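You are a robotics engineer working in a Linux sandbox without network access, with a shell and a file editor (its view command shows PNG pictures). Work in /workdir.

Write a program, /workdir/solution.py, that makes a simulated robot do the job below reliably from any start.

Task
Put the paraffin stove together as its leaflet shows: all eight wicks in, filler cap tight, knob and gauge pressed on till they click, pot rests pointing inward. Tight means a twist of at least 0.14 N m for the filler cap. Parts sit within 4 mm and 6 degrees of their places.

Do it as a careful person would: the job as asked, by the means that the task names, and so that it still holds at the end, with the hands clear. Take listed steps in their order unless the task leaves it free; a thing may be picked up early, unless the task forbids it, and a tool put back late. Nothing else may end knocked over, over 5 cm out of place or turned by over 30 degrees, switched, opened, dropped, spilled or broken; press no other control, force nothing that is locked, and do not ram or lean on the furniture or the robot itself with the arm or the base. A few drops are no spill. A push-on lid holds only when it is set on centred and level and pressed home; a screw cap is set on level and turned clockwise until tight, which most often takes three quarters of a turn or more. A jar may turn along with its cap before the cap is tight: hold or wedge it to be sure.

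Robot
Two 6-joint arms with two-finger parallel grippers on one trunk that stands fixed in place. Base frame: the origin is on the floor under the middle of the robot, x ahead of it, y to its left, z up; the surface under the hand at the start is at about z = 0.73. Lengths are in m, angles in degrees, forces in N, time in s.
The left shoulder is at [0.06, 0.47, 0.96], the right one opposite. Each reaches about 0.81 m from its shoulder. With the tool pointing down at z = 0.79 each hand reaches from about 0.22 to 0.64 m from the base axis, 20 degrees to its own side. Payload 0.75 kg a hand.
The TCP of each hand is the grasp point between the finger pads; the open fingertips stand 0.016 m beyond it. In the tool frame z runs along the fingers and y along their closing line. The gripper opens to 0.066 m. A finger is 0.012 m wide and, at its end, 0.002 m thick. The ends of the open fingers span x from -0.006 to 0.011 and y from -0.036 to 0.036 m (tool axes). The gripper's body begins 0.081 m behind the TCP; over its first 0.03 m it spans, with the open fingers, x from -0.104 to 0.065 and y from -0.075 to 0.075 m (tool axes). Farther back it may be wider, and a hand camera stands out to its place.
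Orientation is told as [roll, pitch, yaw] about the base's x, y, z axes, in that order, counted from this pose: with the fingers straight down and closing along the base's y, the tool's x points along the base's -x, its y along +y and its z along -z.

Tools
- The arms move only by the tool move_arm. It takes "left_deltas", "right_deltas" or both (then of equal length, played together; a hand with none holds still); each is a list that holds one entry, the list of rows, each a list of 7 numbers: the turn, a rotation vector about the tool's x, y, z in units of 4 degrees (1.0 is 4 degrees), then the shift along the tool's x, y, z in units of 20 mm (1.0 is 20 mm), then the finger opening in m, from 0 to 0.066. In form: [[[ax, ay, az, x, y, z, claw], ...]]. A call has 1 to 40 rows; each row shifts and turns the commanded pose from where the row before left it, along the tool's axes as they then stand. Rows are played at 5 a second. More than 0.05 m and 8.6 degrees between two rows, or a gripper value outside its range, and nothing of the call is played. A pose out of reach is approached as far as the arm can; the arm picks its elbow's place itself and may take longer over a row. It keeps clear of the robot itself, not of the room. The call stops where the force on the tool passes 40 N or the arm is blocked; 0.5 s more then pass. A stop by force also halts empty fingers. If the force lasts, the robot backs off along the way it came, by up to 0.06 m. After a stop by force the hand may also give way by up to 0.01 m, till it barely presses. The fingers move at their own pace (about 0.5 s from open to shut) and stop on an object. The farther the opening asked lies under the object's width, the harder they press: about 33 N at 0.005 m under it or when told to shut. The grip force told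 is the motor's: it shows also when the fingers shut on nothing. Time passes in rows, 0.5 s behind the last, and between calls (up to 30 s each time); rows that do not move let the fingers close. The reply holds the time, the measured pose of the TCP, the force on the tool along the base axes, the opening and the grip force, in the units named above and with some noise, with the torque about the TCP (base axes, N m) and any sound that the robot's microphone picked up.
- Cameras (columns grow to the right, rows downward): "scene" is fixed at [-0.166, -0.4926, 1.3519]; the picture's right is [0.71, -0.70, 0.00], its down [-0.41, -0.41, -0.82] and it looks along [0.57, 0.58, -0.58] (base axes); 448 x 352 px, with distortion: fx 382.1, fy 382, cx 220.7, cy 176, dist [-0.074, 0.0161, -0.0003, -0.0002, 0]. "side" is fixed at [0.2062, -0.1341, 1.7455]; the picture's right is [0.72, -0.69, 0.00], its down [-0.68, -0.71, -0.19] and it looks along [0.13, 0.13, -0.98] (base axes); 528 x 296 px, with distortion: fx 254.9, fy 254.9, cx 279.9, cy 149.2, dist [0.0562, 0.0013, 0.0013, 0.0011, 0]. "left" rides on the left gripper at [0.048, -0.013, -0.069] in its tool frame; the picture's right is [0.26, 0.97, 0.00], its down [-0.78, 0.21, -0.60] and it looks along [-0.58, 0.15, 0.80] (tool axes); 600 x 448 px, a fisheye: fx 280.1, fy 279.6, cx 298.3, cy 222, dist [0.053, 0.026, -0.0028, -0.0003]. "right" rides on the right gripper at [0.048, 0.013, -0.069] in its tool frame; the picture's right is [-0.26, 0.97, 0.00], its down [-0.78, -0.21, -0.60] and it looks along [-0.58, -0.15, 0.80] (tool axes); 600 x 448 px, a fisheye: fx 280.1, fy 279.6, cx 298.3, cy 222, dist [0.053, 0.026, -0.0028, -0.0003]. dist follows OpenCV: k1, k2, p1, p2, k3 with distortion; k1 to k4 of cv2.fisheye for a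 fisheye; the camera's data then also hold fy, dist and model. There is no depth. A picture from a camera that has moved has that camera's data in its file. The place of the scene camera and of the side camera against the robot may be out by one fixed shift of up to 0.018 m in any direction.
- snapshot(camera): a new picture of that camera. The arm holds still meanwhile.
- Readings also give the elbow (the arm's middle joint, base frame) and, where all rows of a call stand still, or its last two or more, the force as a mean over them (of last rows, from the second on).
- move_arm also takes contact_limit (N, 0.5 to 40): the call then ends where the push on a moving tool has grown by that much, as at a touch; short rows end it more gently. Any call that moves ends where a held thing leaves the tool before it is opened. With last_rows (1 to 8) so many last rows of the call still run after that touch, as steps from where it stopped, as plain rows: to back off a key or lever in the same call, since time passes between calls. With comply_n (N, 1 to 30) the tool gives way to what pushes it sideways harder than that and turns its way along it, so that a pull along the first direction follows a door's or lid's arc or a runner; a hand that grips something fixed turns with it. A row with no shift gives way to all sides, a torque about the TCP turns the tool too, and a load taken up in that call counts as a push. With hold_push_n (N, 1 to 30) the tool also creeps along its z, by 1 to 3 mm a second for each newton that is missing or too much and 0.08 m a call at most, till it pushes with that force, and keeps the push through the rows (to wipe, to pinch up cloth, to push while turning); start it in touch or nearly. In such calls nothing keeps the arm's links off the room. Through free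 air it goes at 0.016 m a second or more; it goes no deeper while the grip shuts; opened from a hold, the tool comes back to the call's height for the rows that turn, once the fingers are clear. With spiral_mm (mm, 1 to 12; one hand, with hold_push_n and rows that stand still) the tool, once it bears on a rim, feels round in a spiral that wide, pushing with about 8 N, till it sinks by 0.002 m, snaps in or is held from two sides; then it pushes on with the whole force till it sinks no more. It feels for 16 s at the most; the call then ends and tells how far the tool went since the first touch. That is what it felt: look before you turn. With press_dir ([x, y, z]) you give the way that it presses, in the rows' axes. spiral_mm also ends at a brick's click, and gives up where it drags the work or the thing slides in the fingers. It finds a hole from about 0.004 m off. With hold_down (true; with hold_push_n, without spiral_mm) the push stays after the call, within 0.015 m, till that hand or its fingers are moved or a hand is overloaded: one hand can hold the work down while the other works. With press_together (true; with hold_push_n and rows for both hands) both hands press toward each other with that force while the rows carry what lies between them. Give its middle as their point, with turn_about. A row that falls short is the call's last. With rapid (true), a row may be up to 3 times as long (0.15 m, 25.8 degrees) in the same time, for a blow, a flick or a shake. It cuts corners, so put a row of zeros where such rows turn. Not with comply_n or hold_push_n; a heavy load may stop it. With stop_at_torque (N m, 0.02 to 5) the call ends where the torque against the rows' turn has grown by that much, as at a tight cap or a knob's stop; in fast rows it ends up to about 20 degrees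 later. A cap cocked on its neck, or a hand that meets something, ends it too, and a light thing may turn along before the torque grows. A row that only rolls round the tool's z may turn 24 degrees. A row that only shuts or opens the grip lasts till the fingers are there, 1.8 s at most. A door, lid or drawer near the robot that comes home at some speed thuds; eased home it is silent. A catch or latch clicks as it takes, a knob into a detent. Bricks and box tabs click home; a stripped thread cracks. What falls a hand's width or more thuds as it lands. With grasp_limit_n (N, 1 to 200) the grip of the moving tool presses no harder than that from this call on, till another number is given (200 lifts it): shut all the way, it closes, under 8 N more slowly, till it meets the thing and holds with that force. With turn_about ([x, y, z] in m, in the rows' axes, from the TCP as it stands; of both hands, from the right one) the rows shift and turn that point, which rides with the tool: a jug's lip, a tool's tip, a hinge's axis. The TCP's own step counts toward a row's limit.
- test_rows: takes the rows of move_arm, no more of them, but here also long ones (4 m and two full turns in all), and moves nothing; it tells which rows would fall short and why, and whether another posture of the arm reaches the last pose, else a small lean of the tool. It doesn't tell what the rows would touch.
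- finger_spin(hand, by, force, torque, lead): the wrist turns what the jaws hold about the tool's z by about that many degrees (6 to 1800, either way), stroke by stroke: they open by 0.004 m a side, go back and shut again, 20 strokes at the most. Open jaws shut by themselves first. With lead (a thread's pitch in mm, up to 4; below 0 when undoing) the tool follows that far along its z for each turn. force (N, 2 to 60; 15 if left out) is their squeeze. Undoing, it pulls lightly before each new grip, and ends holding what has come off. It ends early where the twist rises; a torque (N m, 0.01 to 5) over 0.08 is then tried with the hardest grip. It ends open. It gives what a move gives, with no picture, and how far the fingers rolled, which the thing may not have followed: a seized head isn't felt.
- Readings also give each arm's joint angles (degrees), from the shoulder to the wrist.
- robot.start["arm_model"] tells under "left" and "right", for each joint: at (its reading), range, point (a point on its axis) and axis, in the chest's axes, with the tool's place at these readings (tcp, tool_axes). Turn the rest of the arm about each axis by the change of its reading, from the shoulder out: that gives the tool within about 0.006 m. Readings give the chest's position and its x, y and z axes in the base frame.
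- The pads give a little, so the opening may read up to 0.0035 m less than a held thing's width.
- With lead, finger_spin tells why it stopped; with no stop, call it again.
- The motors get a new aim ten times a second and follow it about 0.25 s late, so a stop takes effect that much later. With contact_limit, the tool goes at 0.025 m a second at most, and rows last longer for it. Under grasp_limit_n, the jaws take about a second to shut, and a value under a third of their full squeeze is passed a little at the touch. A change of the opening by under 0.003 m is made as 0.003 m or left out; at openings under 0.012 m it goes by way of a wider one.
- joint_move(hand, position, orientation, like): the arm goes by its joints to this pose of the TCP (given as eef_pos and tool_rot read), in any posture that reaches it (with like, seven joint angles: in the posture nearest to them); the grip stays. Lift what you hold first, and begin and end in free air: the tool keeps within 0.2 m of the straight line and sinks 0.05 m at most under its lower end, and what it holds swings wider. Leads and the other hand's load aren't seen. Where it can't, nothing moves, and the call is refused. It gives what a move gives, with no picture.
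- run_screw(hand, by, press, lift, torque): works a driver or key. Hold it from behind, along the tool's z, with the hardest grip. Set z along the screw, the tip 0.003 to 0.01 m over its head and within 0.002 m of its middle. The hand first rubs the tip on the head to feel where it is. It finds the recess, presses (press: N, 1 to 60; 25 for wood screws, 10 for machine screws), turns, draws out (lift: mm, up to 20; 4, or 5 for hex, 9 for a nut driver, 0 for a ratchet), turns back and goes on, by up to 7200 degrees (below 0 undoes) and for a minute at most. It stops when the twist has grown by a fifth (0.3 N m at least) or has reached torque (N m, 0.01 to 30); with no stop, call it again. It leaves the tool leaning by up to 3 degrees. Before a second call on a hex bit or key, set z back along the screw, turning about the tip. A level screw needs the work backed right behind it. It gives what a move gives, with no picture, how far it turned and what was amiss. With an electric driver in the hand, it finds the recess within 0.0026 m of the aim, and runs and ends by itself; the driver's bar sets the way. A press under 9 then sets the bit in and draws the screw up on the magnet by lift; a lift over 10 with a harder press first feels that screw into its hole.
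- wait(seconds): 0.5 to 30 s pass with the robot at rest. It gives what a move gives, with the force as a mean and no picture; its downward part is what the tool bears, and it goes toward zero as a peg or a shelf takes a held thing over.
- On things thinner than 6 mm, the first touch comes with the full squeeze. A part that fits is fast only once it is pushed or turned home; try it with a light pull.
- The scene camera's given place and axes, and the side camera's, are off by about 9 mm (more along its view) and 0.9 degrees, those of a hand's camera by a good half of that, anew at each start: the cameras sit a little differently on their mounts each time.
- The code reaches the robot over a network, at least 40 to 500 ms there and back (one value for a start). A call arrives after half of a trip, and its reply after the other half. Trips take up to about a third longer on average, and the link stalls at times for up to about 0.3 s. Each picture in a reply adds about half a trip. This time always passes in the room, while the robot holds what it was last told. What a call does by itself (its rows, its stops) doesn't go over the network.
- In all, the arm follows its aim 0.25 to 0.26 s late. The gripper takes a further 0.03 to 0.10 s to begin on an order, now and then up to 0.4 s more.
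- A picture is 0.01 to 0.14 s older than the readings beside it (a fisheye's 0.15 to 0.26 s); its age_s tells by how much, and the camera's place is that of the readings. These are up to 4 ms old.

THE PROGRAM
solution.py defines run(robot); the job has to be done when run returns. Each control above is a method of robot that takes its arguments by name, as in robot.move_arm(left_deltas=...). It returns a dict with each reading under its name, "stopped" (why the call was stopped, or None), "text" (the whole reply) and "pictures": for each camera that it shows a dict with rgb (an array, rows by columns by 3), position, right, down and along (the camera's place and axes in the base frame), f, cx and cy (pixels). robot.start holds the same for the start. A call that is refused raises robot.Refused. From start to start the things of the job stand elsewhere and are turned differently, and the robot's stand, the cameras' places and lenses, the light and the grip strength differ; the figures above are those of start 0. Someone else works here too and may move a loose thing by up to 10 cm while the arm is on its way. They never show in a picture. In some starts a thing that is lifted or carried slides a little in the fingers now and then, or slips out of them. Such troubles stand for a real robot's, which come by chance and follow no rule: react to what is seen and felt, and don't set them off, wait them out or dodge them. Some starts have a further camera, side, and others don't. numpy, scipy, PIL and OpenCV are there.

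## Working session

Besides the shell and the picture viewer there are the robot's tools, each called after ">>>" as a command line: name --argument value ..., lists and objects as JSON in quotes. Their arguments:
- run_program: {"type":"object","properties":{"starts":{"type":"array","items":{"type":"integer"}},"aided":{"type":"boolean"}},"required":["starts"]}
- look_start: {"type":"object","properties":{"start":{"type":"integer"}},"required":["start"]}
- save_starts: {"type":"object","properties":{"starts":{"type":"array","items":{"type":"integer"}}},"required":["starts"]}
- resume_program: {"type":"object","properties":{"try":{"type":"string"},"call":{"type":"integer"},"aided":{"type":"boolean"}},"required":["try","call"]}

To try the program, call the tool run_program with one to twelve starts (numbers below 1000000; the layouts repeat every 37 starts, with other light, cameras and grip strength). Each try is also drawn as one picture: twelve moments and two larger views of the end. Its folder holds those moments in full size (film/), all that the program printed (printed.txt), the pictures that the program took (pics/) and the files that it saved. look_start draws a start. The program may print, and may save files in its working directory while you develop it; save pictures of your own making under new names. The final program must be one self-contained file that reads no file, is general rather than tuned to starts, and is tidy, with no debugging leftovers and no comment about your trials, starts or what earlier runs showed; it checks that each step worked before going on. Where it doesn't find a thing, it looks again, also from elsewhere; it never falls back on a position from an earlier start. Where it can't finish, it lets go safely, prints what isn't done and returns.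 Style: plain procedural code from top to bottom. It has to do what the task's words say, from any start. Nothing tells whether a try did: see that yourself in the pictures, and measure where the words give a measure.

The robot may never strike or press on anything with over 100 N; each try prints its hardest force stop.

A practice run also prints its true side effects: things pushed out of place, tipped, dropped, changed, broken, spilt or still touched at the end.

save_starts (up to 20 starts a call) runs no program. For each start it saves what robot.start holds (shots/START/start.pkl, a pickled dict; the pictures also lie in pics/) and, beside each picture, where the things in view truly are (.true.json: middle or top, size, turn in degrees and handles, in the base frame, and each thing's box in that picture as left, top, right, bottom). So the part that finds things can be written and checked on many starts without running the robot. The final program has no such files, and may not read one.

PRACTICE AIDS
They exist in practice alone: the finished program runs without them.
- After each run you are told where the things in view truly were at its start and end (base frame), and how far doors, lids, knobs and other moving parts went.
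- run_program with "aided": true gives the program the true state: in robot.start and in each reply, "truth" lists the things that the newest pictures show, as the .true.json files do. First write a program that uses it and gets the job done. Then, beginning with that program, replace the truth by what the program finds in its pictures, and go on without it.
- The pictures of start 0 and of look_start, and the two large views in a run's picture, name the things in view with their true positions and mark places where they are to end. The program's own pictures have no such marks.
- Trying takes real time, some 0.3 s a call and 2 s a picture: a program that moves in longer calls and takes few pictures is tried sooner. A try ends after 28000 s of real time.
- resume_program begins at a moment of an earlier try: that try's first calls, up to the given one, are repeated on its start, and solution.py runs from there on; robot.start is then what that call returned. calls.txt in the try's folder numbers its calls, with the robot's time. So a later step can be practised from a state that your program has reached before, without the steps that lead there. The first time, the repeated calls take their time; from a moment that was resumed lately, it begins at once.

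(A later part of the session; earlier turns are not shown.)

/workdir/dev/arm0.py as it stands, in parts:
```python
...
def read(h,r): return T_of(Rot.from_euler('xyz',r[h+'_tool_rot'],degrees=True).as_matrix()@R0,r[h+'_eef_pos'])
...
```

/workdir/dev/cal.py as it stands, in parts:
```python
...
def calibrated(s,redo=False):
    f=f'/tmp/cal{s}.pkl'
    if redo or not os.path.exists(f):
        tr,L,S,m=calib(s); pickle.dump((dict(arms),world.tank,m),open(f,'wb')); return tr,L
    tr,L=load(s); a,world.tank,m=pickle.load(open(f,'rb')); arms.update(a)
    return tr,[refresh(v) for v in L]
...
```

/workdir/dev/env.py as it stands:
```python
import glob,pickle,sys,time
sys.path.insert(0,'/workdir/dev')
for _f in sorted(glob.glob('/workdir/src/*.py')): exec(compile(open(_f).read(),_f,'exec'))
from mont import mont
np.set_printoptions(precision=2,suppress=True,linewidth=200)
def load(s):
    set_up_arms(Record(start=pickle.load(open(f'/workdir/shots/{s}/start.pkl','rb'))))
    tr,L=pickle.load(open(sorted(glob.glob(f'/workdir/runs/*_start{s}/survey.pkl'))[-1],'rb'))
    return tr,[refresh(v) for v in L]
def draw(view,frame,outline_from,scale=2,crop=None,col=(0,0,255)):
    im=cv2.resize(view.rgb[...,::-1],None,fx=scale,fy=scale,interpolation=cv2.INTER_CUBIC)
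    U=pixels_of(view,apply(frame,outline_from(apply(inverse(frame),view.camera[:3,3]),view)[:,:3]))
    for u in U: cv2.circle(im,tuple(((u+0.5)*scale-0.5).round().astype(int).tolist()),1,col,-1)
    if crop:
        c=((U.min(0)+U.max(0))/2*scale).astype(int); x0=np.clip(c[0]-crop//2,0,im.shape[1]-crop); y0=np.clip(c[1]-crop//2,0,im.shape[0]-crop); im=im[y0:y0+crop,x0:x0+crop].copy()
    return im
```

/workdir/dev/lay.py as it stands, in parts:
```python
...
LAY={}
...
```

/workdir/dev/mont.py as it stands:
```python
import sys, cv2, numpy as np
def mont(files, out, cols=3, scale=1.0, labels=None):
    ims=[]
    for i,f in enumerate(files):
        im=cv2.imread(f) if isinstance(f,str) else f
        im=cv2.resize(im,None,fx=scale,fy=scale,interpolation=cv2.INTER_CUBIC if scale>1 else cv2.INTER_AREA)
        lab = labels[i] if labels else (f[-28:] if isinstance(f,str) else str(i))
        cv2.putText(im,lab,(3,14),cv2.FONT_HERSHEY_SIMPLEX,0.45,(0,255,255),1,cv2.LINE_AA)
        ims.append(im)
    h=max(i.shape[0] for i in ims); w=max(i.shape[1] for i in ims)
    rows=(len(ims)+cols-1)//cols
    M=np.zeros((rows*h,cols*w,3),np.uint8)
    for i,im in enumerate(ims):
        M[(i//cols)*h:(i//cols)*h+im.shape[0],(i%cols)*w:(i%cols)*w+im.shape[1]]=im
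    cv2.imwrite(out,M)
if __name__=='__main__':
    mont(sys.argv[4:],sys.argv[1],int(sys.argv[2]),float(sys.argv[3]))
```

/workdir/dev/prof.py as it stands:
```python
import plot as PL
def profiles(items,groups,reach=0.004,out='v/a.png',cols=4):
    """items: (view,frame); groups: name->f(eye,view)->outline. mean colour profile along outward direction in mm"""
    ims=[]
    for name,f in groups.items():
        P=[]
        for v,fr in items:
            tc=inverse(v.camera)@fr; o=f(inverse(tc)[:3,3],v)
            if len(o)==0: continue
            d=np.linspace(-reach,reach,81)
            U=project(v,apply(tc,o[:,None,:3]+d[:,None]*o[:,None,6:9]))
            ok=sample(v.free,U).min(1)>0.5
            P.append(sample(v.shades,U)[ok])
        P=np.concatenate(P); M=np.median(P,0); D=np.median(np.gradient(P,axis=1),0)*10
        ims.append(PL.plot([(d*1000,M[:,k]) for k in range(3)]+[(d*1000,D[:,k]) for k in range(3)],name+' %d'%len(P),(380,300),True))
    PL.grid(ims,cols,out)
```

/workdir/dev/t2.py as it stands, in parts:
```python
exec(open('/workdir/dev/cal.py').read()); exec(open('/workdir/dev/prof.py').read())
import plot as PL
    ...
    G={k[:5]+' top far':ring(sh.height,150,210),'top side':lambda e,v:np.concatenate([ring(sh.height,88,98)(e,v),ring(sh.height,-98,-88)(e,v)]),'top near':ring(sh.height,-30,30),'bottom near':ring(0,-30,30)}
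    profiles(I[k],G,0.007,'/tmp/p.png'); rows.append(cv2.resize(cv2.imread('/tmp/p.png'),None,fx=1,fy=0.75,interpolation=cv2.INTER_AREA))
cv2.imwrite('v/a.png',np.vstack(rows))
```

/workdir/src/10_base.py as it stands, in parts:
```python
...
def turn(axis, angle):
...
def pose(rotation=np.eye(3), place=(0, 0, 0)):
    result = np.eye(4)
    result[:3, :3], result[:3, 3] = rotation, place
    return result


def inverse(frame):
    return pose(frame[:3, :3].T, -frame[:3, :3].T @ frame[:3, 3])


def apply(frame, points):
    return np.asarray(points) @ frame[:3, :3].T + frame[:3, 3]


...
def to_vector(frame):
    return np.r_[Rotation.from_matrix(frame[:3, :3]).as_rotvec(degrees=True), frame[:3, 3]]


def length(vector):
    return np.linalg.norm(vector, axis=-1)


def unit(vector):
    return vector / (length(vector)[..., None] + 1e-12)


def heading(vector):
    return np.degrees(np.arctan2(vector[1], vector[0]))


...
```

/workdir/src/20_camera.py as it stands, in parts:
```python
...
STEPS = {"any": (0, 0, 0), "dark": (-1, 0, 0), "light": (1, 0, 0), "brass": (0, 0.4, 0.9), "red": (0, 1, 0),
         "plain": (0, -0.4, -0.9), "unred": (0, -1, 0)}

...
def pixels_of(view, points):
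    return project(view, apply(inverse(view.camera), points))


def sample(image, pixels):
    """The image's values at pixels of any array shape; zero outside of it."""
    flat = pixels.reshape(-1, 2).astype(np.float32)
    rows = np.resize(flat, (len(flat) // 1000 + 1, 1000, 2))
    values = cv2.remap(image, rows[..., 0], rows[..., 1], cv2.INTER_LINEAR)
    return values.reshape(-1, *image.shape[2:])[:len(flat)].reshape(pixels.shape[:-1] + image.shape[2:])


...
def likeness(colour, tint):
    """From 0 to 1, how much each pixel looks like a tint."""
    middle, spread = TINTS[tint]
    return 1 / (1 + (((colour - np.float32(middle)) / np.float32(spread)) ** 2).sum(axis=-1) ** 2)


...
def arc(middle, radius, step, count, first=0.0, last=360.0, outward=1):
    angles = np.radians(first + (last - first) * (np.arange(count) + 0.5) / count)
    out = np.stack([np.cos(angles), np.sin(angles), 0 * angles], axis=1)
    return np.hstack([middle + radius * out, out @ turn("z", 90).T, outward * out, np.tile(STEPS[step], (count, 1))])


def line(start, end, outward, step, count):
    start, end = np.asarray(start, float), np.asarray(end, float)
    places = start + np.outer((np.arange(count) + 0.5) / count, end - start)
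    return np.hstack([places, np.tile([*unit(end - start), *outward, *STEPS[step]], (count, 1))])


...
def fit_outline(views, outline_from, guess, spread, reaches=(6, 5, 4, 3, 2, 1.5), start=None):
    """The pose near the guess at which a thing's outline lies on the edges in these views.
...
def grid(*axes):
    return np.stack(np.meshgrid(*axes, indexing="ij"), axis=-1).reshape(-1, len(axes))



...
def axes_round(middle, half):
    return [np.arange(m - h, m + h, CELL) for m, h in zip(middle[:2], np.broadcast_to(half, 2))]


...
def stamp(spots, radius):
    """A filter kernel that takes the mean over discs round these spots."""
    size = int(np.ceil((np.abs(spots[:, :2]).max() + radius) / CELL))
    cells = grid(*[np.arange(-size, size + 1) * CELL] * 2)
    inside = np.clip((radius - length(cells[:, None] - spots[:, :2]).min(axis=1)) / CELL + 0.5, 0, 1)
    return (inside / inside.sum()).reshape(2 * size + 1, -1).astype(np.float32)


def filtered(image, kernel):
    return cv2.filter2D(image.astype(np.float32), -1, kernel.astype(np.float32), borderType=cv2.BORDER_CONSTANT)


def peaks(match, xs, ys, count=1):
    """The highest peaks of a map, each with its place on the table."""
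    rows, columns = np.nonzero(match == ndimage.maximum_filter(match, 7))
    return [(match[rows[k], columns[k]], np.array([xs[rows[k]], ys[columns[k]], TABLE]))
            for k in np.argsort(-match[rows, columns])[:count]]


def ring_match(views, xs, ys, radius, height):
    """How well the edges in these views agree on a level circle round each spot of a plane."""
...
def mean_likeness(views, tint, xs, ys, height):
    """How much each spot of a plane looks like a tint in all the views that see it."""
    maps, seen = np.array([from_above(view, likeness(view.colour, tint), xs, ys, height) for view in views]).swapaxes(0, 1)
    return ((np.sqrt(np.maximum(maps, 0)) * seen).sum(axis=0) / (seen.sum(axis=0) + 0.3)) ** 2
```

View /workdir/v/a.png

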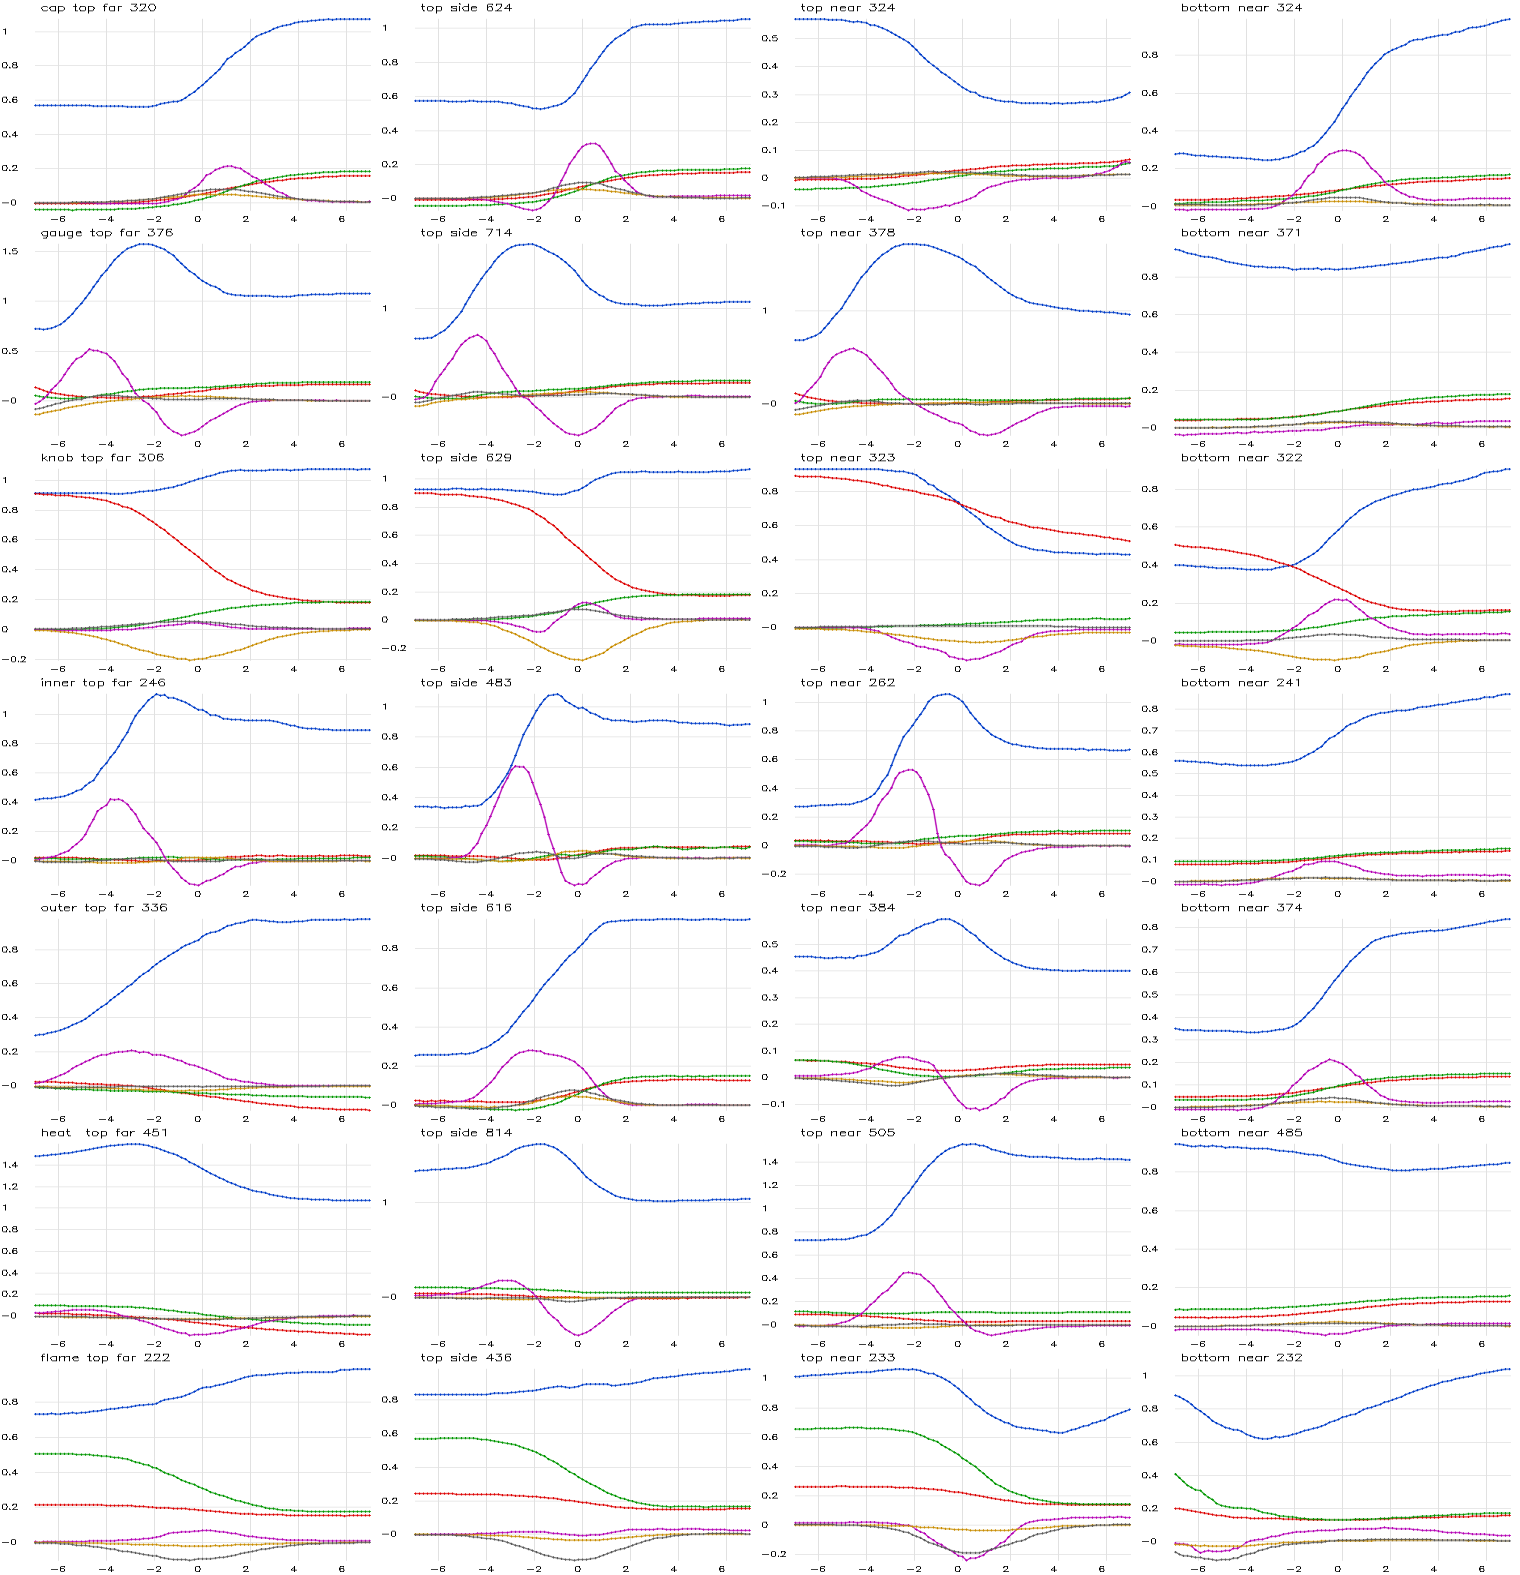

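```bash
cd /workdir && cat > src/40_parts.py <<'EOF'


# ---------------------------------------------------------------- the parts
# A part's frame has the origin under its middle; a pot rest's is under its post, with x along its bar.
# Rings are the level circles that show as edges: radius, height, colour step and which half of them shows.

SHAPES = {
    "cap": Record(radius=0.0163, height=0.017, hollow=False, tint="black", side="dark",
                  rings=[(0.0163, 0.017, "dark", "far"), (0.0163, 0, "dark", "near")]),
    "gauge": Record(radius=0.013, height=0.022, hollow=False, tint="white", side="any",
                    rings=[(0.0086, 0.022, "dark", "all"), (0.013, 0.021, "light", "far")]),
    "knob": Record(radius=0.014, height=0.021, hollow=False, tint="red", side="red",
                   rings=[(0.014, 0.021, "red", "far"), (0.014, 0, "red", "near")]),
    "wick": Record(radius=0.004, height=0.062, hollow=False, tint="white", side="white",
                   rings=[(0.004, 0.062, "white", "far")]),
    "inner sleeve": Record(radius=0.0255, height=0.074, hollow=True, tint="steel", side="any",
                           rings=[(0.0228, 0.073, "dark", "all"), (0.0253, 0, "dark", "near")]),
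    "outer sleeve": Record(radius=0.0443, height=0.068, hollow=True, tint="soot", side="dark",
                           rings=[(0.0443, 0.0675, "dark", "far"), (0.0443, 0, "dark", "near")]),
    "heat shield": Record(radius=0.0605, height=0.088, hollow=True, tint="white", side="any",
                          rings=[(0.0605, 0.088, "light", "far"), (0.0582, 0.088, "dark", "near"), (0.0605, 0, "any", "near")]),
    "flame spreader": Record(radius=0.029, height=0.0115, hollow=False, tint="brass", side=None,
                             rings=[(0.029, 0.0115, "brass", "all")])}
WICK_HOLES = grid([-0.018, 0.018], [-0.054, -0.018, 0.018, 0.054], [0.006])
REST_HOLES = grid([0], [-0.063, -0.021, 0.021, 0.063], [0.014])


def seeing(views, point):
    return [view for view in views if apply(inverse(view.camera), point)[2] > 0
            and sample(view.free, pixels_of(view, point[None]))[0] > 0.5
            and length(view.camera[:3, 3] - point) < 1.9 * (view.camera[2, 3] - point[2])]


def colour_at(views, points):
    """The median colour of these points in the views that see them."""
    colours = [sample(view.colour, pixels)[sample(view.free, pixels) > 0.5]
               for view in views for pixels in [pixels_of(view, points)]]
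    colours = np.concatenate(colours + [np.zeros((0, 3))])
    return np.median(colours, axis=0) if len(colours) else np.full(3, 9.0)


def round_outline(kind):
    """A function that gives the edges of a round part as they show from a place in its frame."""
    shape = SHAPES[kind]

    def outline_from(eye, view):
        facing, half = heading(eye), np.degrees(np.arccos(min(1, shape.radius / length(eye[:2]))))
        spans = {"all": (0, 360), "far": (facing + half, facing + 360 - half), "near": (facing - half, facing + half)}
        edges = [arc([0, 0, height], radius, step, int((16 + 800 * radius) * np.ptp(spans[part]) / 360), *spans[part])
                 for radius, height, step, part in shape.rings]
        for out in [turn("z", facing + way * half)[:, 0] for way in (-1, 1) if shape.side and half > 20]:
            edges.append(line(shape.radius * out, shape.radius * out + [0, 0, shape.height], out, shape.side, int(250 * shape.height)))
        return np.concatenate(edges)

    return outline_from


def looks_like(kind, views, frame):
    shape = SHAPES[kind]
    radius, height = (shape.radius - 0.001, shape.height - 0.012) if shape.hollow else (0.82 * shape.radius, shape.height)
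    score = likeness(colour_at(views, apply(frame, arc([0, 0, height], radius, "any", 16)[:, :3])), shape.tint)
    if kind == "gauge":
        score = min(score, likeness(colour_at(views, apply(frame, [[0, 0, height]])), "orange"))
    return score


def spot_round(kind, views, middle, half):
    """The rough pose of a round part that stands on the table within half of a place, or None."""
    shape = SHAPES[kind]
    xs, ys = axes_round(middle, np.add(half, shape.radius + 0.005))
    found = []
    for match, place in peaks(ring_match(views, xs, ys, shape.radius, TABLE + shape.height), xs, ys, 6):
        colour = looks_like(kind, seeing(views, place + [0, 0, shape.height]), pose(place=place))
        if match > 0.3 and colour > 0.3:
            found.append((match * np.sqrt(colour), pose(place=place)))
    return max(found, key=lambda each: each[0])[1] if found else None


def spot_pattern(image, xs, ys, spots, gaps, radius, yaws):
    """How well and where a map is high at the spots of a pattern and low at its gaps."""
    found = []
    for yaw in yaws:
        axes = turn("z", yaw)
        match, place = peaks(filtered(image, stamp(spots @ axes.T, radius)) - filtered(image, stamp(gaps @ axes.T, radius)), xs, ys)[0]
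        found.append((match, pose(axes, place)))
    return max(found, key=lambda each: each[0])


def spot_wick_rack(views, middle, half):
    xs, ys = axes_round(middle, np.add(half, 0.07))
    white = mean_likeness(views, "white", xs, ys, TABLE + 0.066)
    gaps = np.concatenate([WICK_HOLES + shift for shift in grid([-0.012, 0.012], [-0.012, 0.012], [0])])
    return spot_pattern(white, xs, ys, WICK_HOLES, gaps, 0.004, range(-90, 90, 3))


def spot_rest_rack(views, middle, half):
    xs, ys = axes_round(middle, np.add(half, 0.09))
    black = mean_likeness(views, "black", xs, ys, TABLE + 0.16)
    bars = np.concatenate([REST_HOLES + [x, 0, 0] for x in np.arange(-0.022, 0.023, 0.004)])
    gaps = np.concatenate([bars + [0, y, 0] for y in (-0.016, 0.016)] + [REST_HOLES + [x, 0, 0] for x in (-0.037, 0.037)])
    return spot_pattern(black, xs, ys, bars, gaps, 0.005, range(0, 180, 3))
EOF
python - <<'EOF'
s=open('/workdir/src/20_camera.py').read()
s=s.replace('''         "plain": (0, -0.4, -0.9), "unred": (0, -1, 0)}''','''         "white": (0.7, -0.5, -0.5)}''')
open('/workdir/src/20_camera.py','w').write(s)
EOF
cat > dev/t1.py <<'EOF'
exec(open('/workdir/dev/cal.py').read())
from lay import LAY
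for s in map(int,sys.argv[1:]):
    tr,L=calibrated(s); V=[v for v in L if v.tag!='fing']; l=LAY[s]; off=world.tank[:2,3]-l['tank']
    t0=time.time(); m,P=spot_wick_rack(V,[0.47,0],[0.26,0.42]); t1=time.time()
    e=length(apply(P,WICK_HOLES)[:,None,:2]-l['wicks']-off).min(1)*1000
    m2,Q=spot_rest_rack(V,[0.47,0],[0.26,0.42]); t2=time.time()
    e2=length(apply(Q,REST_HOLES-[0.0225,0,0])[:,None,:2]-l['rests']-off).min(1)*1000
    print(s,'wick %.2f'%m,e.max().round(1),'rest %.2f'%m2,e2,round(heading(Q[:,0])-l['bar']),'t %.1f %.1f'%(t1-t0,t2-t1))
    o=pickle.load(open(f'/tmp/parts{s}.pkl','rb')); o['wr']=P; o['rr']=Q; pickle.dump(o,open(f'/tmp/parts{s}.pkl','wb'))
EOF
python dev/t1.py 0 1 2 3 4 5 & python dev/t1.py 6 7 8 9 10 11; wait
```

```text
0 wick 0.61 3.1 rest 0.64 [3.01 4.28 5.54 5.46] 0 t 2.1 3.3
1 wick 0.66 1.4 rest 0.70 [4.93 4.47 4.02 3.57] 1 t 2.0 3.3
2 wick 0.58 1.9 rest 0.60 [4.38 4.19 3.99 3.1 ] 1 t 1.9 3.2
3 wick 0.53 4.4 rest 0.47 [6.49 5.42 4.37 4.32] 1 t 1.8 3.2
4 wick 0.61 1.2 rest 0.70 [4.08 2.9  2.17 1.54] 2 t 1.8 3.1
5 wick 0.62 2.2 rest 0.61 [2.19 2.67 3.47 3.8 ] -1 t 1.8 3.2
6 wick 0.37 2.2 rest 0.68 [7.12 5.72 4.33 3.03] 2 t 2.1 3.5
7 wick 0.59 1.7 rest 0.61 [4.39 4.39 4.39 4.39] 0 t 1.9 3.3
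8 wick 0.65 2.4 rest 0.63 [7.13 5.7  4.29 3.49] 1 t 2.0 3.3
9 wick 0.64 1.8 rest 0.67 [2.64 3.35 4.07 5.37] -1 t 1.8 3.2
10 wick 0.60 2.5 rest 0.57 [7.71 6.31 4.92 4.57] 1 t 1.8 3.2
11 wick 0.69 1.4 rest 0.71 [2.74 2.94 3.15 2.37] 1 t 1.9 3.2
```

```bash
cd /workdir && cat >> dev/cal.py <<'EOF'
def plane_mean(items,origin,ux,uy,hx,hy,res=0.0005):
    a=np.arange(-hx,hx,res); b=np.arange(-hy,hy,res); P=np.asarray(origin)+a[None,:,None]*np.asarray(ux)+b[::-1,None,None]*np.asarray(uy); S=0;W=1e-6
    for v,fr in items:
        Q=apply(fr,P); U=pixels_of(v,Q); w=(sample(v.free,U)*(apply(inverse(v.camera),Q)[...,2]>0))[...,None]
        S=S+w*sample((v.rgb/arms[v.hand].grey*135).astype(np.float32) if not hasattr(v,'wb') else v.wb,U); W=W+w
    im=np.clip(S/W,0,255).astype(np.uint8)[...,::-1].copy()
    for k in np.arange(-0.2,0.2,0.01):
        x=int(round((k+hx)/res)); y=int(round((hy-k)/res)); big=abs(round(k*100))%5==0
        cv2.line(im,(x,0),(x,12 if big else 5),(0,0,255)); cv2.line(im,(0,y),(12 if big else 5,y),(0,0,255))
    return im
EOF
cat > dev/t1.py <<'EOF'
exec(open('/workdir/dev/cal.py').read())
W=[];R=[]
for s in (0,2,4,5,7,8,10,11):
    tr,L=calibrated(s); o=pickle.load(open(f'/tmp/parts{s}.pkl','rb'))
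    for v in L: v.wb=(v.rgb/arms[v.hand].grey*135).astype(np.float32)
    W+=[(v,o['wr']) for v in seeing(L,o['wr'][:3,3]) if v.tag!='fing']; R+=[(v,o['rr']) for v in seeing(L,o['rr'][:3,3]) if v.tag!='fing']
X,Y,Z=np.eye(3)
ims=[plane_mean(W,[0,0,z],X,Y,0.07,0.11) for z in (0.02,0.025,0.03,0.035,0.066)]+[plane_mean(R,[0,0,z],X,Y,0.07,0.11) for z in (0.012,0.018,0.036,0.042,0.163)]
mont(ims,'v/a.png',5,1,'20 25 30 35 66 12 18 36 42 163'.split())
EOF
python dev/t1.py
```

```text
(no output)
```

View /workdir/v/a.png

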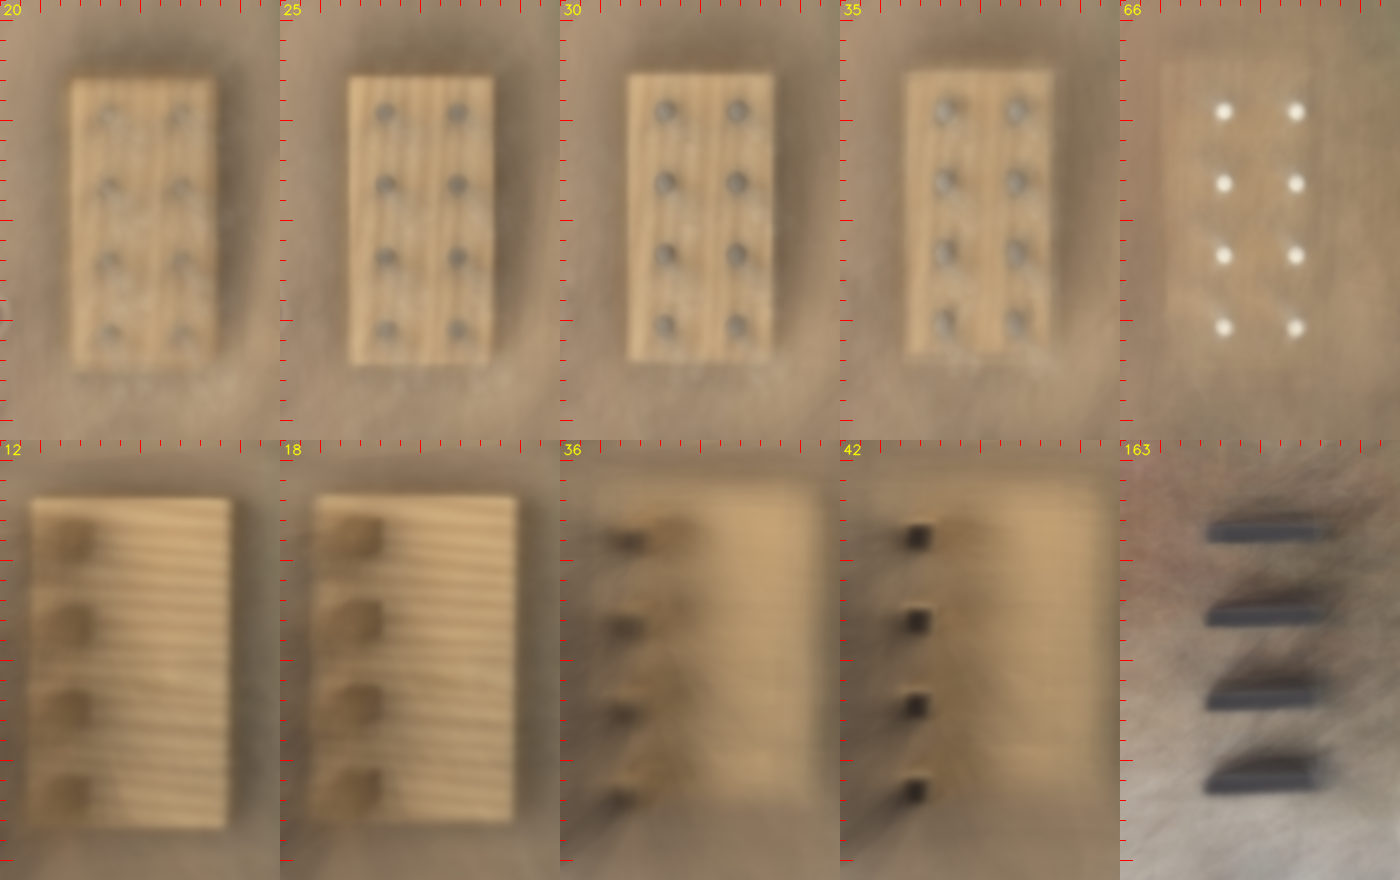

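```bash
cd /workdir && cat >> src/40_parts.py <<'EOF'


def box_outline(eye, low, high):
    """The edges of a dark box that show against what lies behind it."""
    edges, bounds = [], np.array([low, high])
    for along, a, b in ((0, 1, 2), (1, 2, 0), (2, 0, 1)):
        for i, j in ((0, 0), (0, 1), (1, 0), (1, 1)):
            if ((eye[a] - bounds[i, a]) * (i - 0.5) > 0) != ((eye[b] - bounds[j, b]) * (j - 0.5) > 0):
                ends, out = bounds.copy(), np.zeros(3)
                ends[:, a], ends[:, b], out[[a, b]] = bounds[i, a], bounds[j, b], [i - 0.5, j - 0.5]
                edges.append(line(*ends, unit(out), "dark", 3 + int(250 * (high[along] - low[along]))))
    return np.concatenate(edges)


def through_box(points, eye, low, high):
    """Which points lie on a ray from the eye that passes through a box."""
    shares = (np.array([low, high])[:, None] - eye) / (points - eye + 1e-12)
    return shares.min(axis=0).max(axis=1) < shares.max(axis=0).min(axis=1)


def rest_outline(sunk):
    """A function that gives the edges of a pot rest whose post is hidden up to a height."""
    def outline_from(eye, view):
        post = np.array([[-0.005, -0.005, sunk], [0.005, 0.005, 0.14]])
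        bar = np.array([[-0.005, -0.005, 0.138], [0.05, 0.005, 0.148]])
        edges = [box_outline(eye, *post), box_outline(eye, *bar)]
        outline = np.concatenate([part[~through_box(part[:, :3] + 3e-4 * part[:, 6:9], eye, *other)]
                                  for part, other in zip(edges, (bar, post))])
        return outline[(outline[:, 2] > sunk) | (sunk == 0)]

    return outline_from
EOF
cat > dev/t1.py <<'EOF'
exec(open('/workdir/dev/cal.py').read()); exec(open('/workdir/dev/prof.py').read())
I=[]; ims=[]
for s in (0,2,4,5,7,8,10,11):
    tr,L=calibrated(s); o=pickle.load(open(f'/tmp/parts{s}.pkl','rb'))
    for hole in REST_HOLES:
        G=o['rr']@pose(turn('y',3.3),hole+[-0.031,0,0]); V=[v for v in seeing(L,apply(G,[0,0,0.14])) if v.tag!='fing']
        f=fit_outline(V,rest_outline(0.035),G,[2,2,5,0.003,0.003,0.002],(4,3,2,1.5,1.5))
        e=to_vector(inverse(o['rr']@pose(place=hole+[-0.031,0,0]))@f.pose)
        if s<5: print(s,len(V),'%.2f'%f.share,e[:3],e[3:]*1000)
        I+=[(v,f.pose) for v in V]
        if s==0 and len(ims)<4: ims.append(draw(V[-1-len(ims)],f.pose,rest_outline(0.035),3,crop=380))
def edge(part,ax,sel):
    def f(e,v):
        o=rest_outline(0.035)(e,v); o=o[np.abs(o[:,3+ax])>0.9]; o=o[sel(o)]
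        return o
    return f
def lateral(f):
    def g(e,v):
        o=f(e,v).copy(); n=unit(np.cross(o[:,3:6],o[:,:3]-e)); o[:,6:9]=n*np.sign((n*o[:,6:9]).sum(1))[:,None]; return o
    return g
G={'post low':edge(0,2,lambda o:o[:,2]<0.08),'post high':edge(0,2,lambda o:(o[:,2]>0.08)&(o[:,2]<0.137)),'bar top':edge(1,0,lambda o:o[:,2]>0.145),'bar under':edge(1,0,lambda o:(o[:,2]<0.145)),
 'tip top':edge(1,1,lambda o:(o[:,0]>0.04)&(o[:,2]>0.145)),'tip under':edge(1,1,lambda o:(o[:,0]>0.04)&(o[:,2]<0.145)),'heel':edge(1,1,lambda o:(o[:,0]<0)&(o[:,2]>0.145)),'tip vert':edge(1,2,lambda o:(o[:,0]>0.04))}
profiles(I,{k:lateral(f) for k,f in G.items()},0.004,'/tmp/p.png')
cv2.imwrite('v/a.png',np.vstack([cv2.imread('/tmp/p.png'),np.hstack(ims)]))
EOF
python dev/t1.py
```

```text
0 11 0.58 [0.68 3.77 1.84] [-1.55 -0.58  1.55]
0 10 0.54 [0.2  3.56 0.78] [-1.31 -0.7   1.46]
0 9 0.52 [0.22 3.02 0.17] [-0.17 -0.5   0.98]
0 8 0.53 [-0.01  3.42 -1.04] [-1.66 -0.72  0.95]
2 9 0.54 [1.85 2.9  2.37] [ 0.68  0.1  -0.07]
2 8 0.49 [ 0.2   2.88 -1.3 ] [-0.02 -2.07  0.06]
2 7 0.48 [0.68 2.92 0.41] [ 0.84 -1.63 -0.29]
2 7 0.51 [-0.25  3.04 -1.57] [ 1.5  -2.62 -0.5 ]
4 10 0.54 [0.63 1.93 0.68] [ 2.27  0.35 -0.01]
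4 10 0.52 [ 0.44  3.22 -0.54] [-0.7   0.3   0.12]
4 10 0.55 [0.29 2.18 0.1 ] [4.9  0.22 0.41]
4 9 0.51 [ 0.37  2.99 -1.66] [1.92 0.93 0.09]
```

View /workdir/v/a.png

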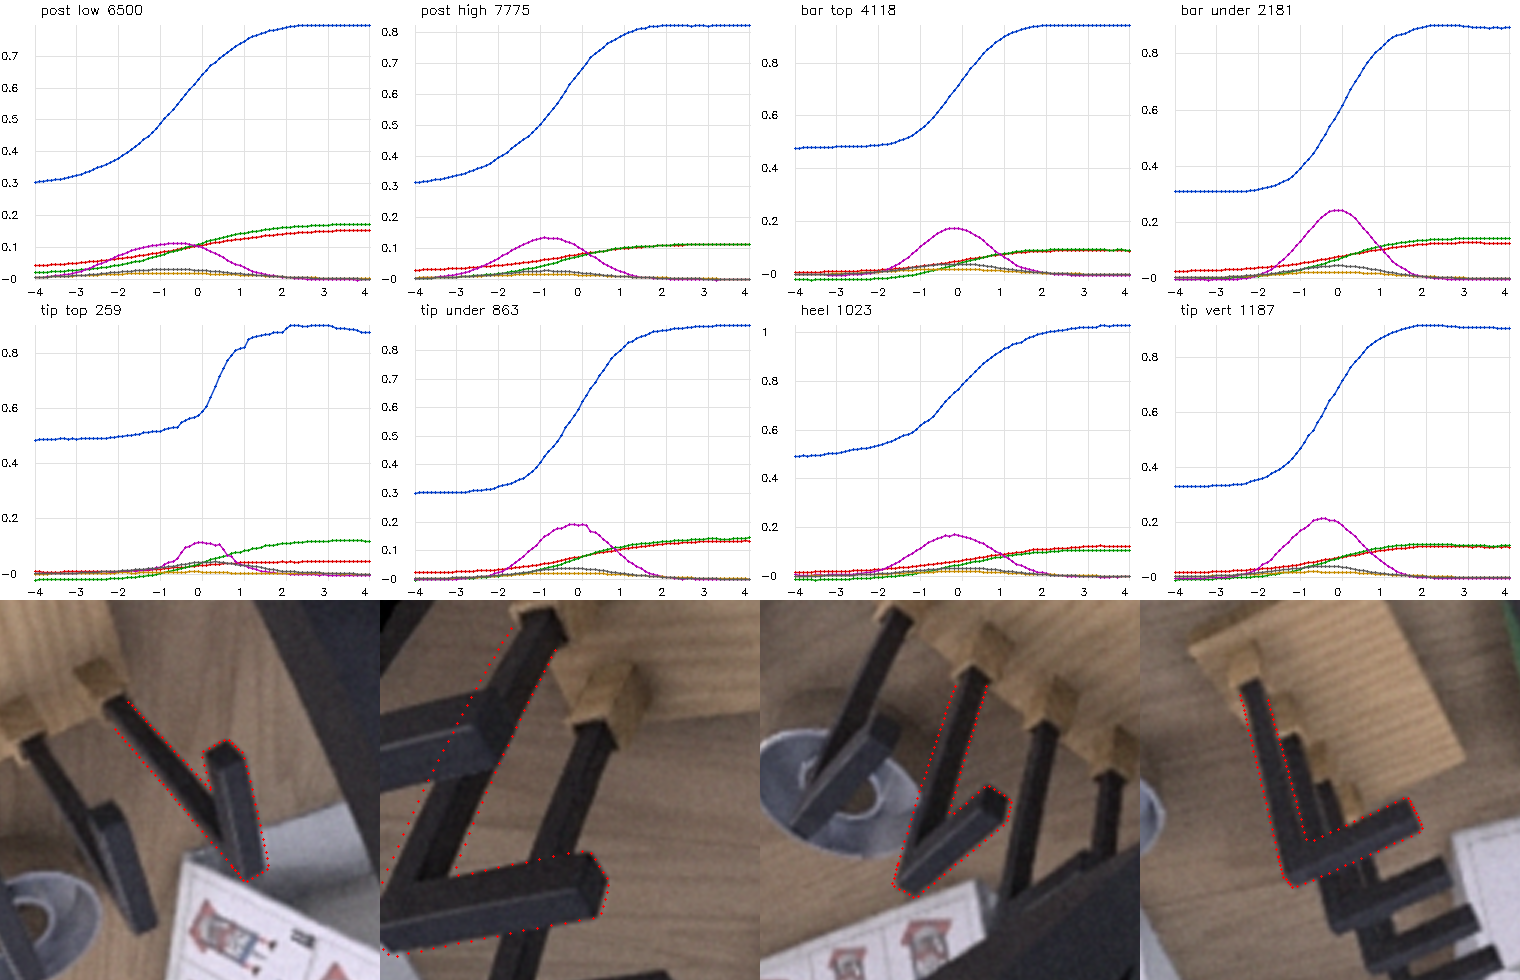

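```bash
cd /workdir && cat > dev/t1.py <<'EOF'
exec(open('/workdir/dev/cal.py').read())
D=[]
for s in (0,2,7,8):
    tr,L=calibrated(s); o=pickle.load(open(f'/tmp/parts{s}.pkl','rb'))
    for hole in REST_HOLES[[0,2]]:
        G=o['rr']@pose(turn('y',3.3),hole+[-0.031,0,0]); V=[v for v in seeing(L,apply(G,[0,0,0.14])) if v.tag!='fing']; D.append((V,G))
def mk(hx,hy,heel,tip=0.05):
    def outline_from(eye, view):
        post = np.array([[-hx, -hy, 0.035], [hx, hy, 0.14]]); bar = np.array([[-heel, -0.005, 0.138], [tip, 0.005, 0.148]])
        edges = [box_outline(eye, *post), box_outline(eye, *bar)]
        outline = np.concatenate([part[~through_box(part[:, :3] + 3e-4 * part[:, 6:9], eye, *other)] for part, other in zip(edges, (bar, post))])
        return outline[(outline[:, 2] > 0.035)]
    return outline_from
def ev(*a):
    F=[fit_outline(V,mk(*np.array(a)/1000),G,[2,2,5,0.003,0.003,0.002],(4,2,1.5)) for V,G in D]; print(a,'%.3f'%np.mean([f.share for f in F]),flush=True)
for a in eval(sys.argv[1]): ev(*a)
EOF
python dev/t1.py "[(4,4,5),(4.5,4.5,5),(4,5,5),(5,4,5),(4.25,4.25,5)]" & python dev/t1.py "[(4,4,4,51),(4.5,4.5,4.5,50.5),(3.5,5,5),(5,3.5,5),(5,3,5)]"; wait
```

```text
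(4, 4, 5) 0.697
(4, 4, 4, 51) 0.696
(4.5, 4.5, 5) 0.725
(4.5, 4.5, 4.5, 50.5) 0.713
(4, 5, 5) 0.680
(3.5, 5, 5) 0.687
(5, 4, 5) 0.702
(5, 3.5, 5) 0.683
(4.25, 4.25, 5) 0.742
(5, 3, 5) 0.630
```

```bash
cd /workdir && sed -i 's/post = np.array(\[\[-0.005, -0.005, sunk\], \[0.005, 0.005, 0.14\]\])/post = np.array([[-0.0043, -0.0043, sunk], [0.0043, 0.0043, 0.14]])/' src/40_parts.py && cat > dev/t1.py <<'EOF'
exec(open('/workdir/dev/env.py').read())
from lay import LAY
def box(fr,lo,hi):
    return apply(fr,grid(np.linspace(lo[0],hi[0],12),np.linspace(lo[1],hi[1],18),[0]))[:,:2]
for s,l in LAY.items():
    w=l['wicks']; d=w[1]-w[0]; WR=pose(turn('z',heading(d)),[*w.mean(0),0]); RR=pose(turn('z',l['bar']),[*(l['rests'].mean(0)-0.004*turn('z',l['bar'])[:2,0]),0])
    O=np.concatenate([box(WR,(-.036,-.072),(.036,.072)),box(RR,(-.023,-.082),(.077,.082))])
    edge=min(l['inner'][0]-.025,l['spreader'][0]-.029,l['outer'][0]-.044,O[:,0].min())
    A=turn('z',l['yaw'])[:2,:2]
    def clear(C): 
        p=np.abs((O[None]-C[:,None])@A)-0.057; return (length(np.maximum(p,0))-0.045).min(1)
    C=grid(np.arange(edge+0.085,0.56,0.005),np.arange(-0.12,0.25,0.005))
    c0=clear(l['tank'][None])[0]
    ok=np.all([clear(l['tank']+(C-l['tank'])*t)>min(0.012,c0+0.02*t-0.004) for t in np.linspace(0.1,1,10)],0)&(clear(C)>0.012)
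    C=C[ok]; DL=length(C-SHOULDER['left'][:2]); DR=length(C-SHOULDER['right'][:2]); N=C+A@NECK[:2]; DN=np.minimum(length(N-SHOULDER['left'][:2]),length(N-SHOULDER['right'][:2]))
    cost=np.maximum(DR-0.58,0)+np.maximum(DL-0.56,0)*1.5+np.maximum(DN-0.565,0)*10+0.05*length(C-l['tank']); k=cost.argmin()
    print(s,'yaw %4d'%l['yaw'],l['tank'],'->',C[k],'dir %4d len %.2f'%(heading(C[k]-l['tank'])%360,length(C[k]-l['tank'])),'DL %.2f DR %.2f DN %.2f'%(DL[k],DR[k],DN[k]),'edge %.2f c0 %.3f'%(edge,c0),'rest0 dL %.2f'%length(l['rests'][0]-SHOULDER['left'][:2]),'wick dL %.2f..%.2f'%(length(w-SHOULDER['left'][:2]).min(),length(w-SHOULDER['left'][:2]).max()))
EOF
python dev/t1.py
```

```text
0 yaw  -81 [ 0.54 -0.04] -> [0.38 0.01] dir  161 len 0.18 DL 0.56 DR 0.57 DN 0.48 edge 0.25 c0 0.043 rest0 dL 0.88 wick dL 0.67..0.77
1 yaw  -75 [0.59 0.03] -> [0.38 0.02] dir  183 len 0.22 DL 0.56 DR 0.58 DN 0.48 edge 0.28 c0 0.035 rest0 dL 0.81 wick dL 0.69..0.81
2 yaw   91 [0.56 0.06] -> [0.42 0.04] dir  186 len 0.14 DL 0.56 DR 0.63 DN 0.56 edge 0.34 c0 0.086 rest0 dL 0.86 wick dL 0.65..0.76
3 yaw   91 [0.52 0.02] -> [0.35 0.09] dir  157 len 0.19 DL 0.48 DR 0.63 DN 0.47 edge 0.26 c0 0.042 rest0 dL 0.82 wick dL 0.60..0.71
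4 yaw  -84 [ 0.49 -0.02] -> [0.38 0.01] dir  166 len 0.11 DL 0.56 DR 0.58 DN 0.48 edge 0.26 c0 0.027 rest0 dL 0.80 wick dL 0.73..0.84
5 yaw   93 [0.56 0.06] -> [0.32 0.09] dir  173 len 0.23 DL 0.47 DR 0.61 DN 0.45 edge 0.24 c0 0.035 rest0 dL 0.74 wick dL 0.61..0.71
6 yaw  -90 [0.51 0.14] -> [0.35 0.11] dir  190 len 0.16 DL 0.46 DR 0.64 DN 0.49 edge 0.26 c0 0.030 rest0 dL 0.67 wick dL 0.58..0.69
7 yaw  -93 [0.53 0.  ] -> [0.38 0.02] dir  174 len 0.16 DL 0.56 DR 0.58 DN 0.49 edge 0.26 c0 0.053 rest0 dL 0.83 wick dL 0.66..0.77
8 yaw -100 [0.53 0.03] -> [0.36 0.05] dir  174 len 0.17 DL 0.52 DR 0.60 DN 0.51 edge 0.27 c0 0.059 rest0 dL 0.84 wick dL 0.62..0.73
9 yaw  -91 [ 0.58 -0.1 ] -> [0.5  0.12] dir  111 len 0.24 DL 0.56 DR 0.73 DN 0.56 edge 0.34 c0 0.026 rest0 dL 0.89 wick dL 0.71..0.82
10 yaw  -98 [0.58 0.05] -> [0.39 0.02] dir  189 len 0.20 DL 0.56 DR 0.58 DN 0.50 edge 0.30 c0 0.088 rest0 dL 0.84 wick dL 0.71..0.81
11 yaw  -91 [0.57 0.05] -> [0.39 0.12] dir  160 len 0.19 DL 0.49 DR 0.67 DN 0.50 edge 0.29 c0 0.030 rest0 dL 0.75 wick dL 0.62..0.73
12 yaw  178 [0.51 0.12] -> [0.35 0.1 ] dir  187 len 0.16 DL 0.47 DR 0.64 DN 0.38 edge 0.26 c0 0.034 rest0 dL 0.71 wick dL 0.60..0.70
13 yaw  180 [0.51 0.04] -> [0.38 0.02] dir  191 len 0.13 DL 0.55 DR 0.58 DN 0.46 edge 0.28 c0 0.041 rest0 dL 0.77 wick dL 0.66..0.77
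14 yaw -100 [0.53 0.12] -> [0.37 0.12] dir  178 len 0.16 DL 0.47 DR 0.67 DN 0.47 edge 0.28 c0 0.054 rest0 dL 0.70 wick dL 0.56..0.67
15 yaw  -90 [0.6  0.09] -> [0.46 0.08] dir  181 len 0.15 DL 0.56 DR 0.68 DN 0.56 edge 0.37 c0 0.015 rest0 dL 0.76 wick dL 0.68..0.79
16 yaw  -83 [0.54 0.  ] -> [0.35 0.07] dir  160 len 0.20 DL 0.50 DR 0.61 DN 0.52 edge 0.27 c0 0.050 rest0 dL 0.82 wick dL 0.61..0.72
17 yaw   87 [0.46 0.08] -> [0.33 0.04] dir  195 len 0.14 DL 0.51 DR 0.58 DN 0.50 edge 0.24 c0 0.044 rest0 dL 0.77 wick dL 0.66..0.77
18 yaw   93 [0.59 0.06] -> [0.39 0.11] dir  167 len 0.21 DL 0.49 DR 0.66 DN 0.49 edge 0.30 c0 0.041 rest0 dL 0.83 wick dL 0.62..0.73
19 yaw   80 [0.56 0.21] -> [0.33 0.2 ] dir  184 len 0.23 DL 0.39 DR 0.72 DN 0.41 edge 0.25 c0 0.052 rest0 dL 0.66 wick dL 0.49..0.60
20 yaw   89 [0.54 0.05] -> [0.34 0.05] dir  182 len 0.20 DL 0.51 DR 0.59 DN 0.50 edge 0.25 c0 0.047 rest0 dL 0.80 wick dL 0.64..0.76
21 yaw  -92 [0.51 0.07] -> [0.35 0.07] dir  182 len 0.16 DL 0.50 DR 0.61 DN 0.52 edge 0.27 c0 0.045 rest0 dL 0.75 wick dL 0.61..0.72
22 yaw    0 [0.57 0.16] -> [0.35 0.1 ] dir  194 len 0.23 DL 0.47 DR 0.64 DN 0.56 edge 0.26 c0 0.071 rest0 dL 0.72 wick dL 0.62..0.73
23 yaw  175 [0.56 0.  ] -> [0.36 0.08] dir  160 len 0.21 DL 0.50 DR 0.62 DN 0.40 edge 0.27 c0 0.029 rest0 dL 0.82 wick dL 0.63..0.74
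24 yaw  -88 [0.51 0.02] -> [0.38 0.01] dir  183 len 0.13 DL 0.56 DR 0.58 DN 0.48 edge 0.28 c0 0.035 rest0 dL 0.80 wick dL 0.69..0.80
25 yaw  -93 [0.54 0.01] -> [0.38 0.01] dir  178 len 0.17 DL 0.56 DR 0.58 DN 0.48 edge 0.23 c0 0.065 rest0 dL 0.85 wick dL 0.64..0.75
26 yaw  -92 [0.56 0.04] -> [0.47 0.1 ] dir  147 len 0.11 DL 0.55 DR 0.70 DN 0.55 edge 0.31 c0 0.024 rest0 dL 0.81 wick dL 0.60..0.69
27 yaw   73 [0.58 0.04] -> [0.37 0.04] dir  181 len 0.21 DL 0.53 DR 0.59 DN 0.55 edge 0.28 c0 0.071 rest0 dL 0.79 wick dL 0.66..0.77
28 yaw  -90 [ 0.47 -0.07] -> [0.38 0.01] dir  138 len 0.12 DL 0.56 DR 0.57 DN 0.48 edge 0.27 c0 0.063 rest0 dL 0.90 wick dL 0.76..0.87
29 yaw  -97 [0.54 0.15] -> [0.35 0.08] dir  201 len 0.20 DL 0.49 DR 0.62 DN 0.50 edge 0.27 c0 0.086 rest0 dL 0.74 wick dL 0.60..0.71
30 yaw  -78 [0.58 0.06] -> [0.42 0.07] dir  177 len 0.16 DL 0.54 DR 0.65 DN 0.55 edge 0.34 c0 0.033 rest0 dL 0.79 wick dL 0.63..0.74
31 yaw  -91 [0.54 0.1 ] -> [0.38 0.04] dir  199 len 0.17 DL 0.53 DR 0.60 DN 0.51 edge 0.29 c0 0.055 rest0 dL 0.76 wick dL 0.67..0.78
32 yaw   -6 [0.56 0.01] -> [0.38 0.01] dir  178 len 0.19 DL 0.56 DR 0.58 DN 0.56 edge 0.27 c0 0.048 rest0 dL 0.77 wick dL 0.65..0.77
33 yaw   96 [0.62 0.19] -> [0.38 0.14] dir  190 len 0.24 DL 0.46 DR 0.69 DN 0.46 edge 0.29 c0 0.092 rest0 dL 0.71 wick dL 0.58..0.68
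34 yaw  -72 [0.55 0.12] -> [0.4  0.14] dir  172 len 0.15 DL 0.48 DR 0.70 DN 0.52 edge 0.32 c0 0.059 rest0 dL 0.73 wick dL 0.56..0.67
35 yaw -104 [ 0.53 -0.02] -> [0.38 0.01] dir  168 len 0.16 DL 0.56 DR 0.58 DN 0.49 edge 0.25 c0 0.028 rest0 dL 0.84 wick dL 0.68..0.79
36 yaw  -77 [0.52 0.1 ] -> [0.35 0.04] dir  199 len 0.18 DL 0.52 DR 0.59 DN 0.49 edge 0.27 c0 0.060 rest0 dL 0.77 wick dL 0.64..0.75
```

```bash
cd /workdir && ls runs/012_start0/film | head -20; python - <<'EOF'
import cv2,glob,sys
sys.path.insert(0,'/workdir/dev')
from mont import mont
F=sorted(glob.glob('runs/012_start0/film/*'))
print([cv2.imread(f).shape for f in F[:2]])
mont([F[k] for k in (1,3,4,5,9,10)],'v/a.png',3,1.0)
EOF
```

```text
00_0s.png
01_7s.png
02_19s.png
03_25s.png
04_40s.png
05_48s.png
06_60s.png
07_65s.png
08_77s.png
09_86s.png
10_102s.png
11_107s.png
[(400, 640, 3), (400, 640, 3)]
```

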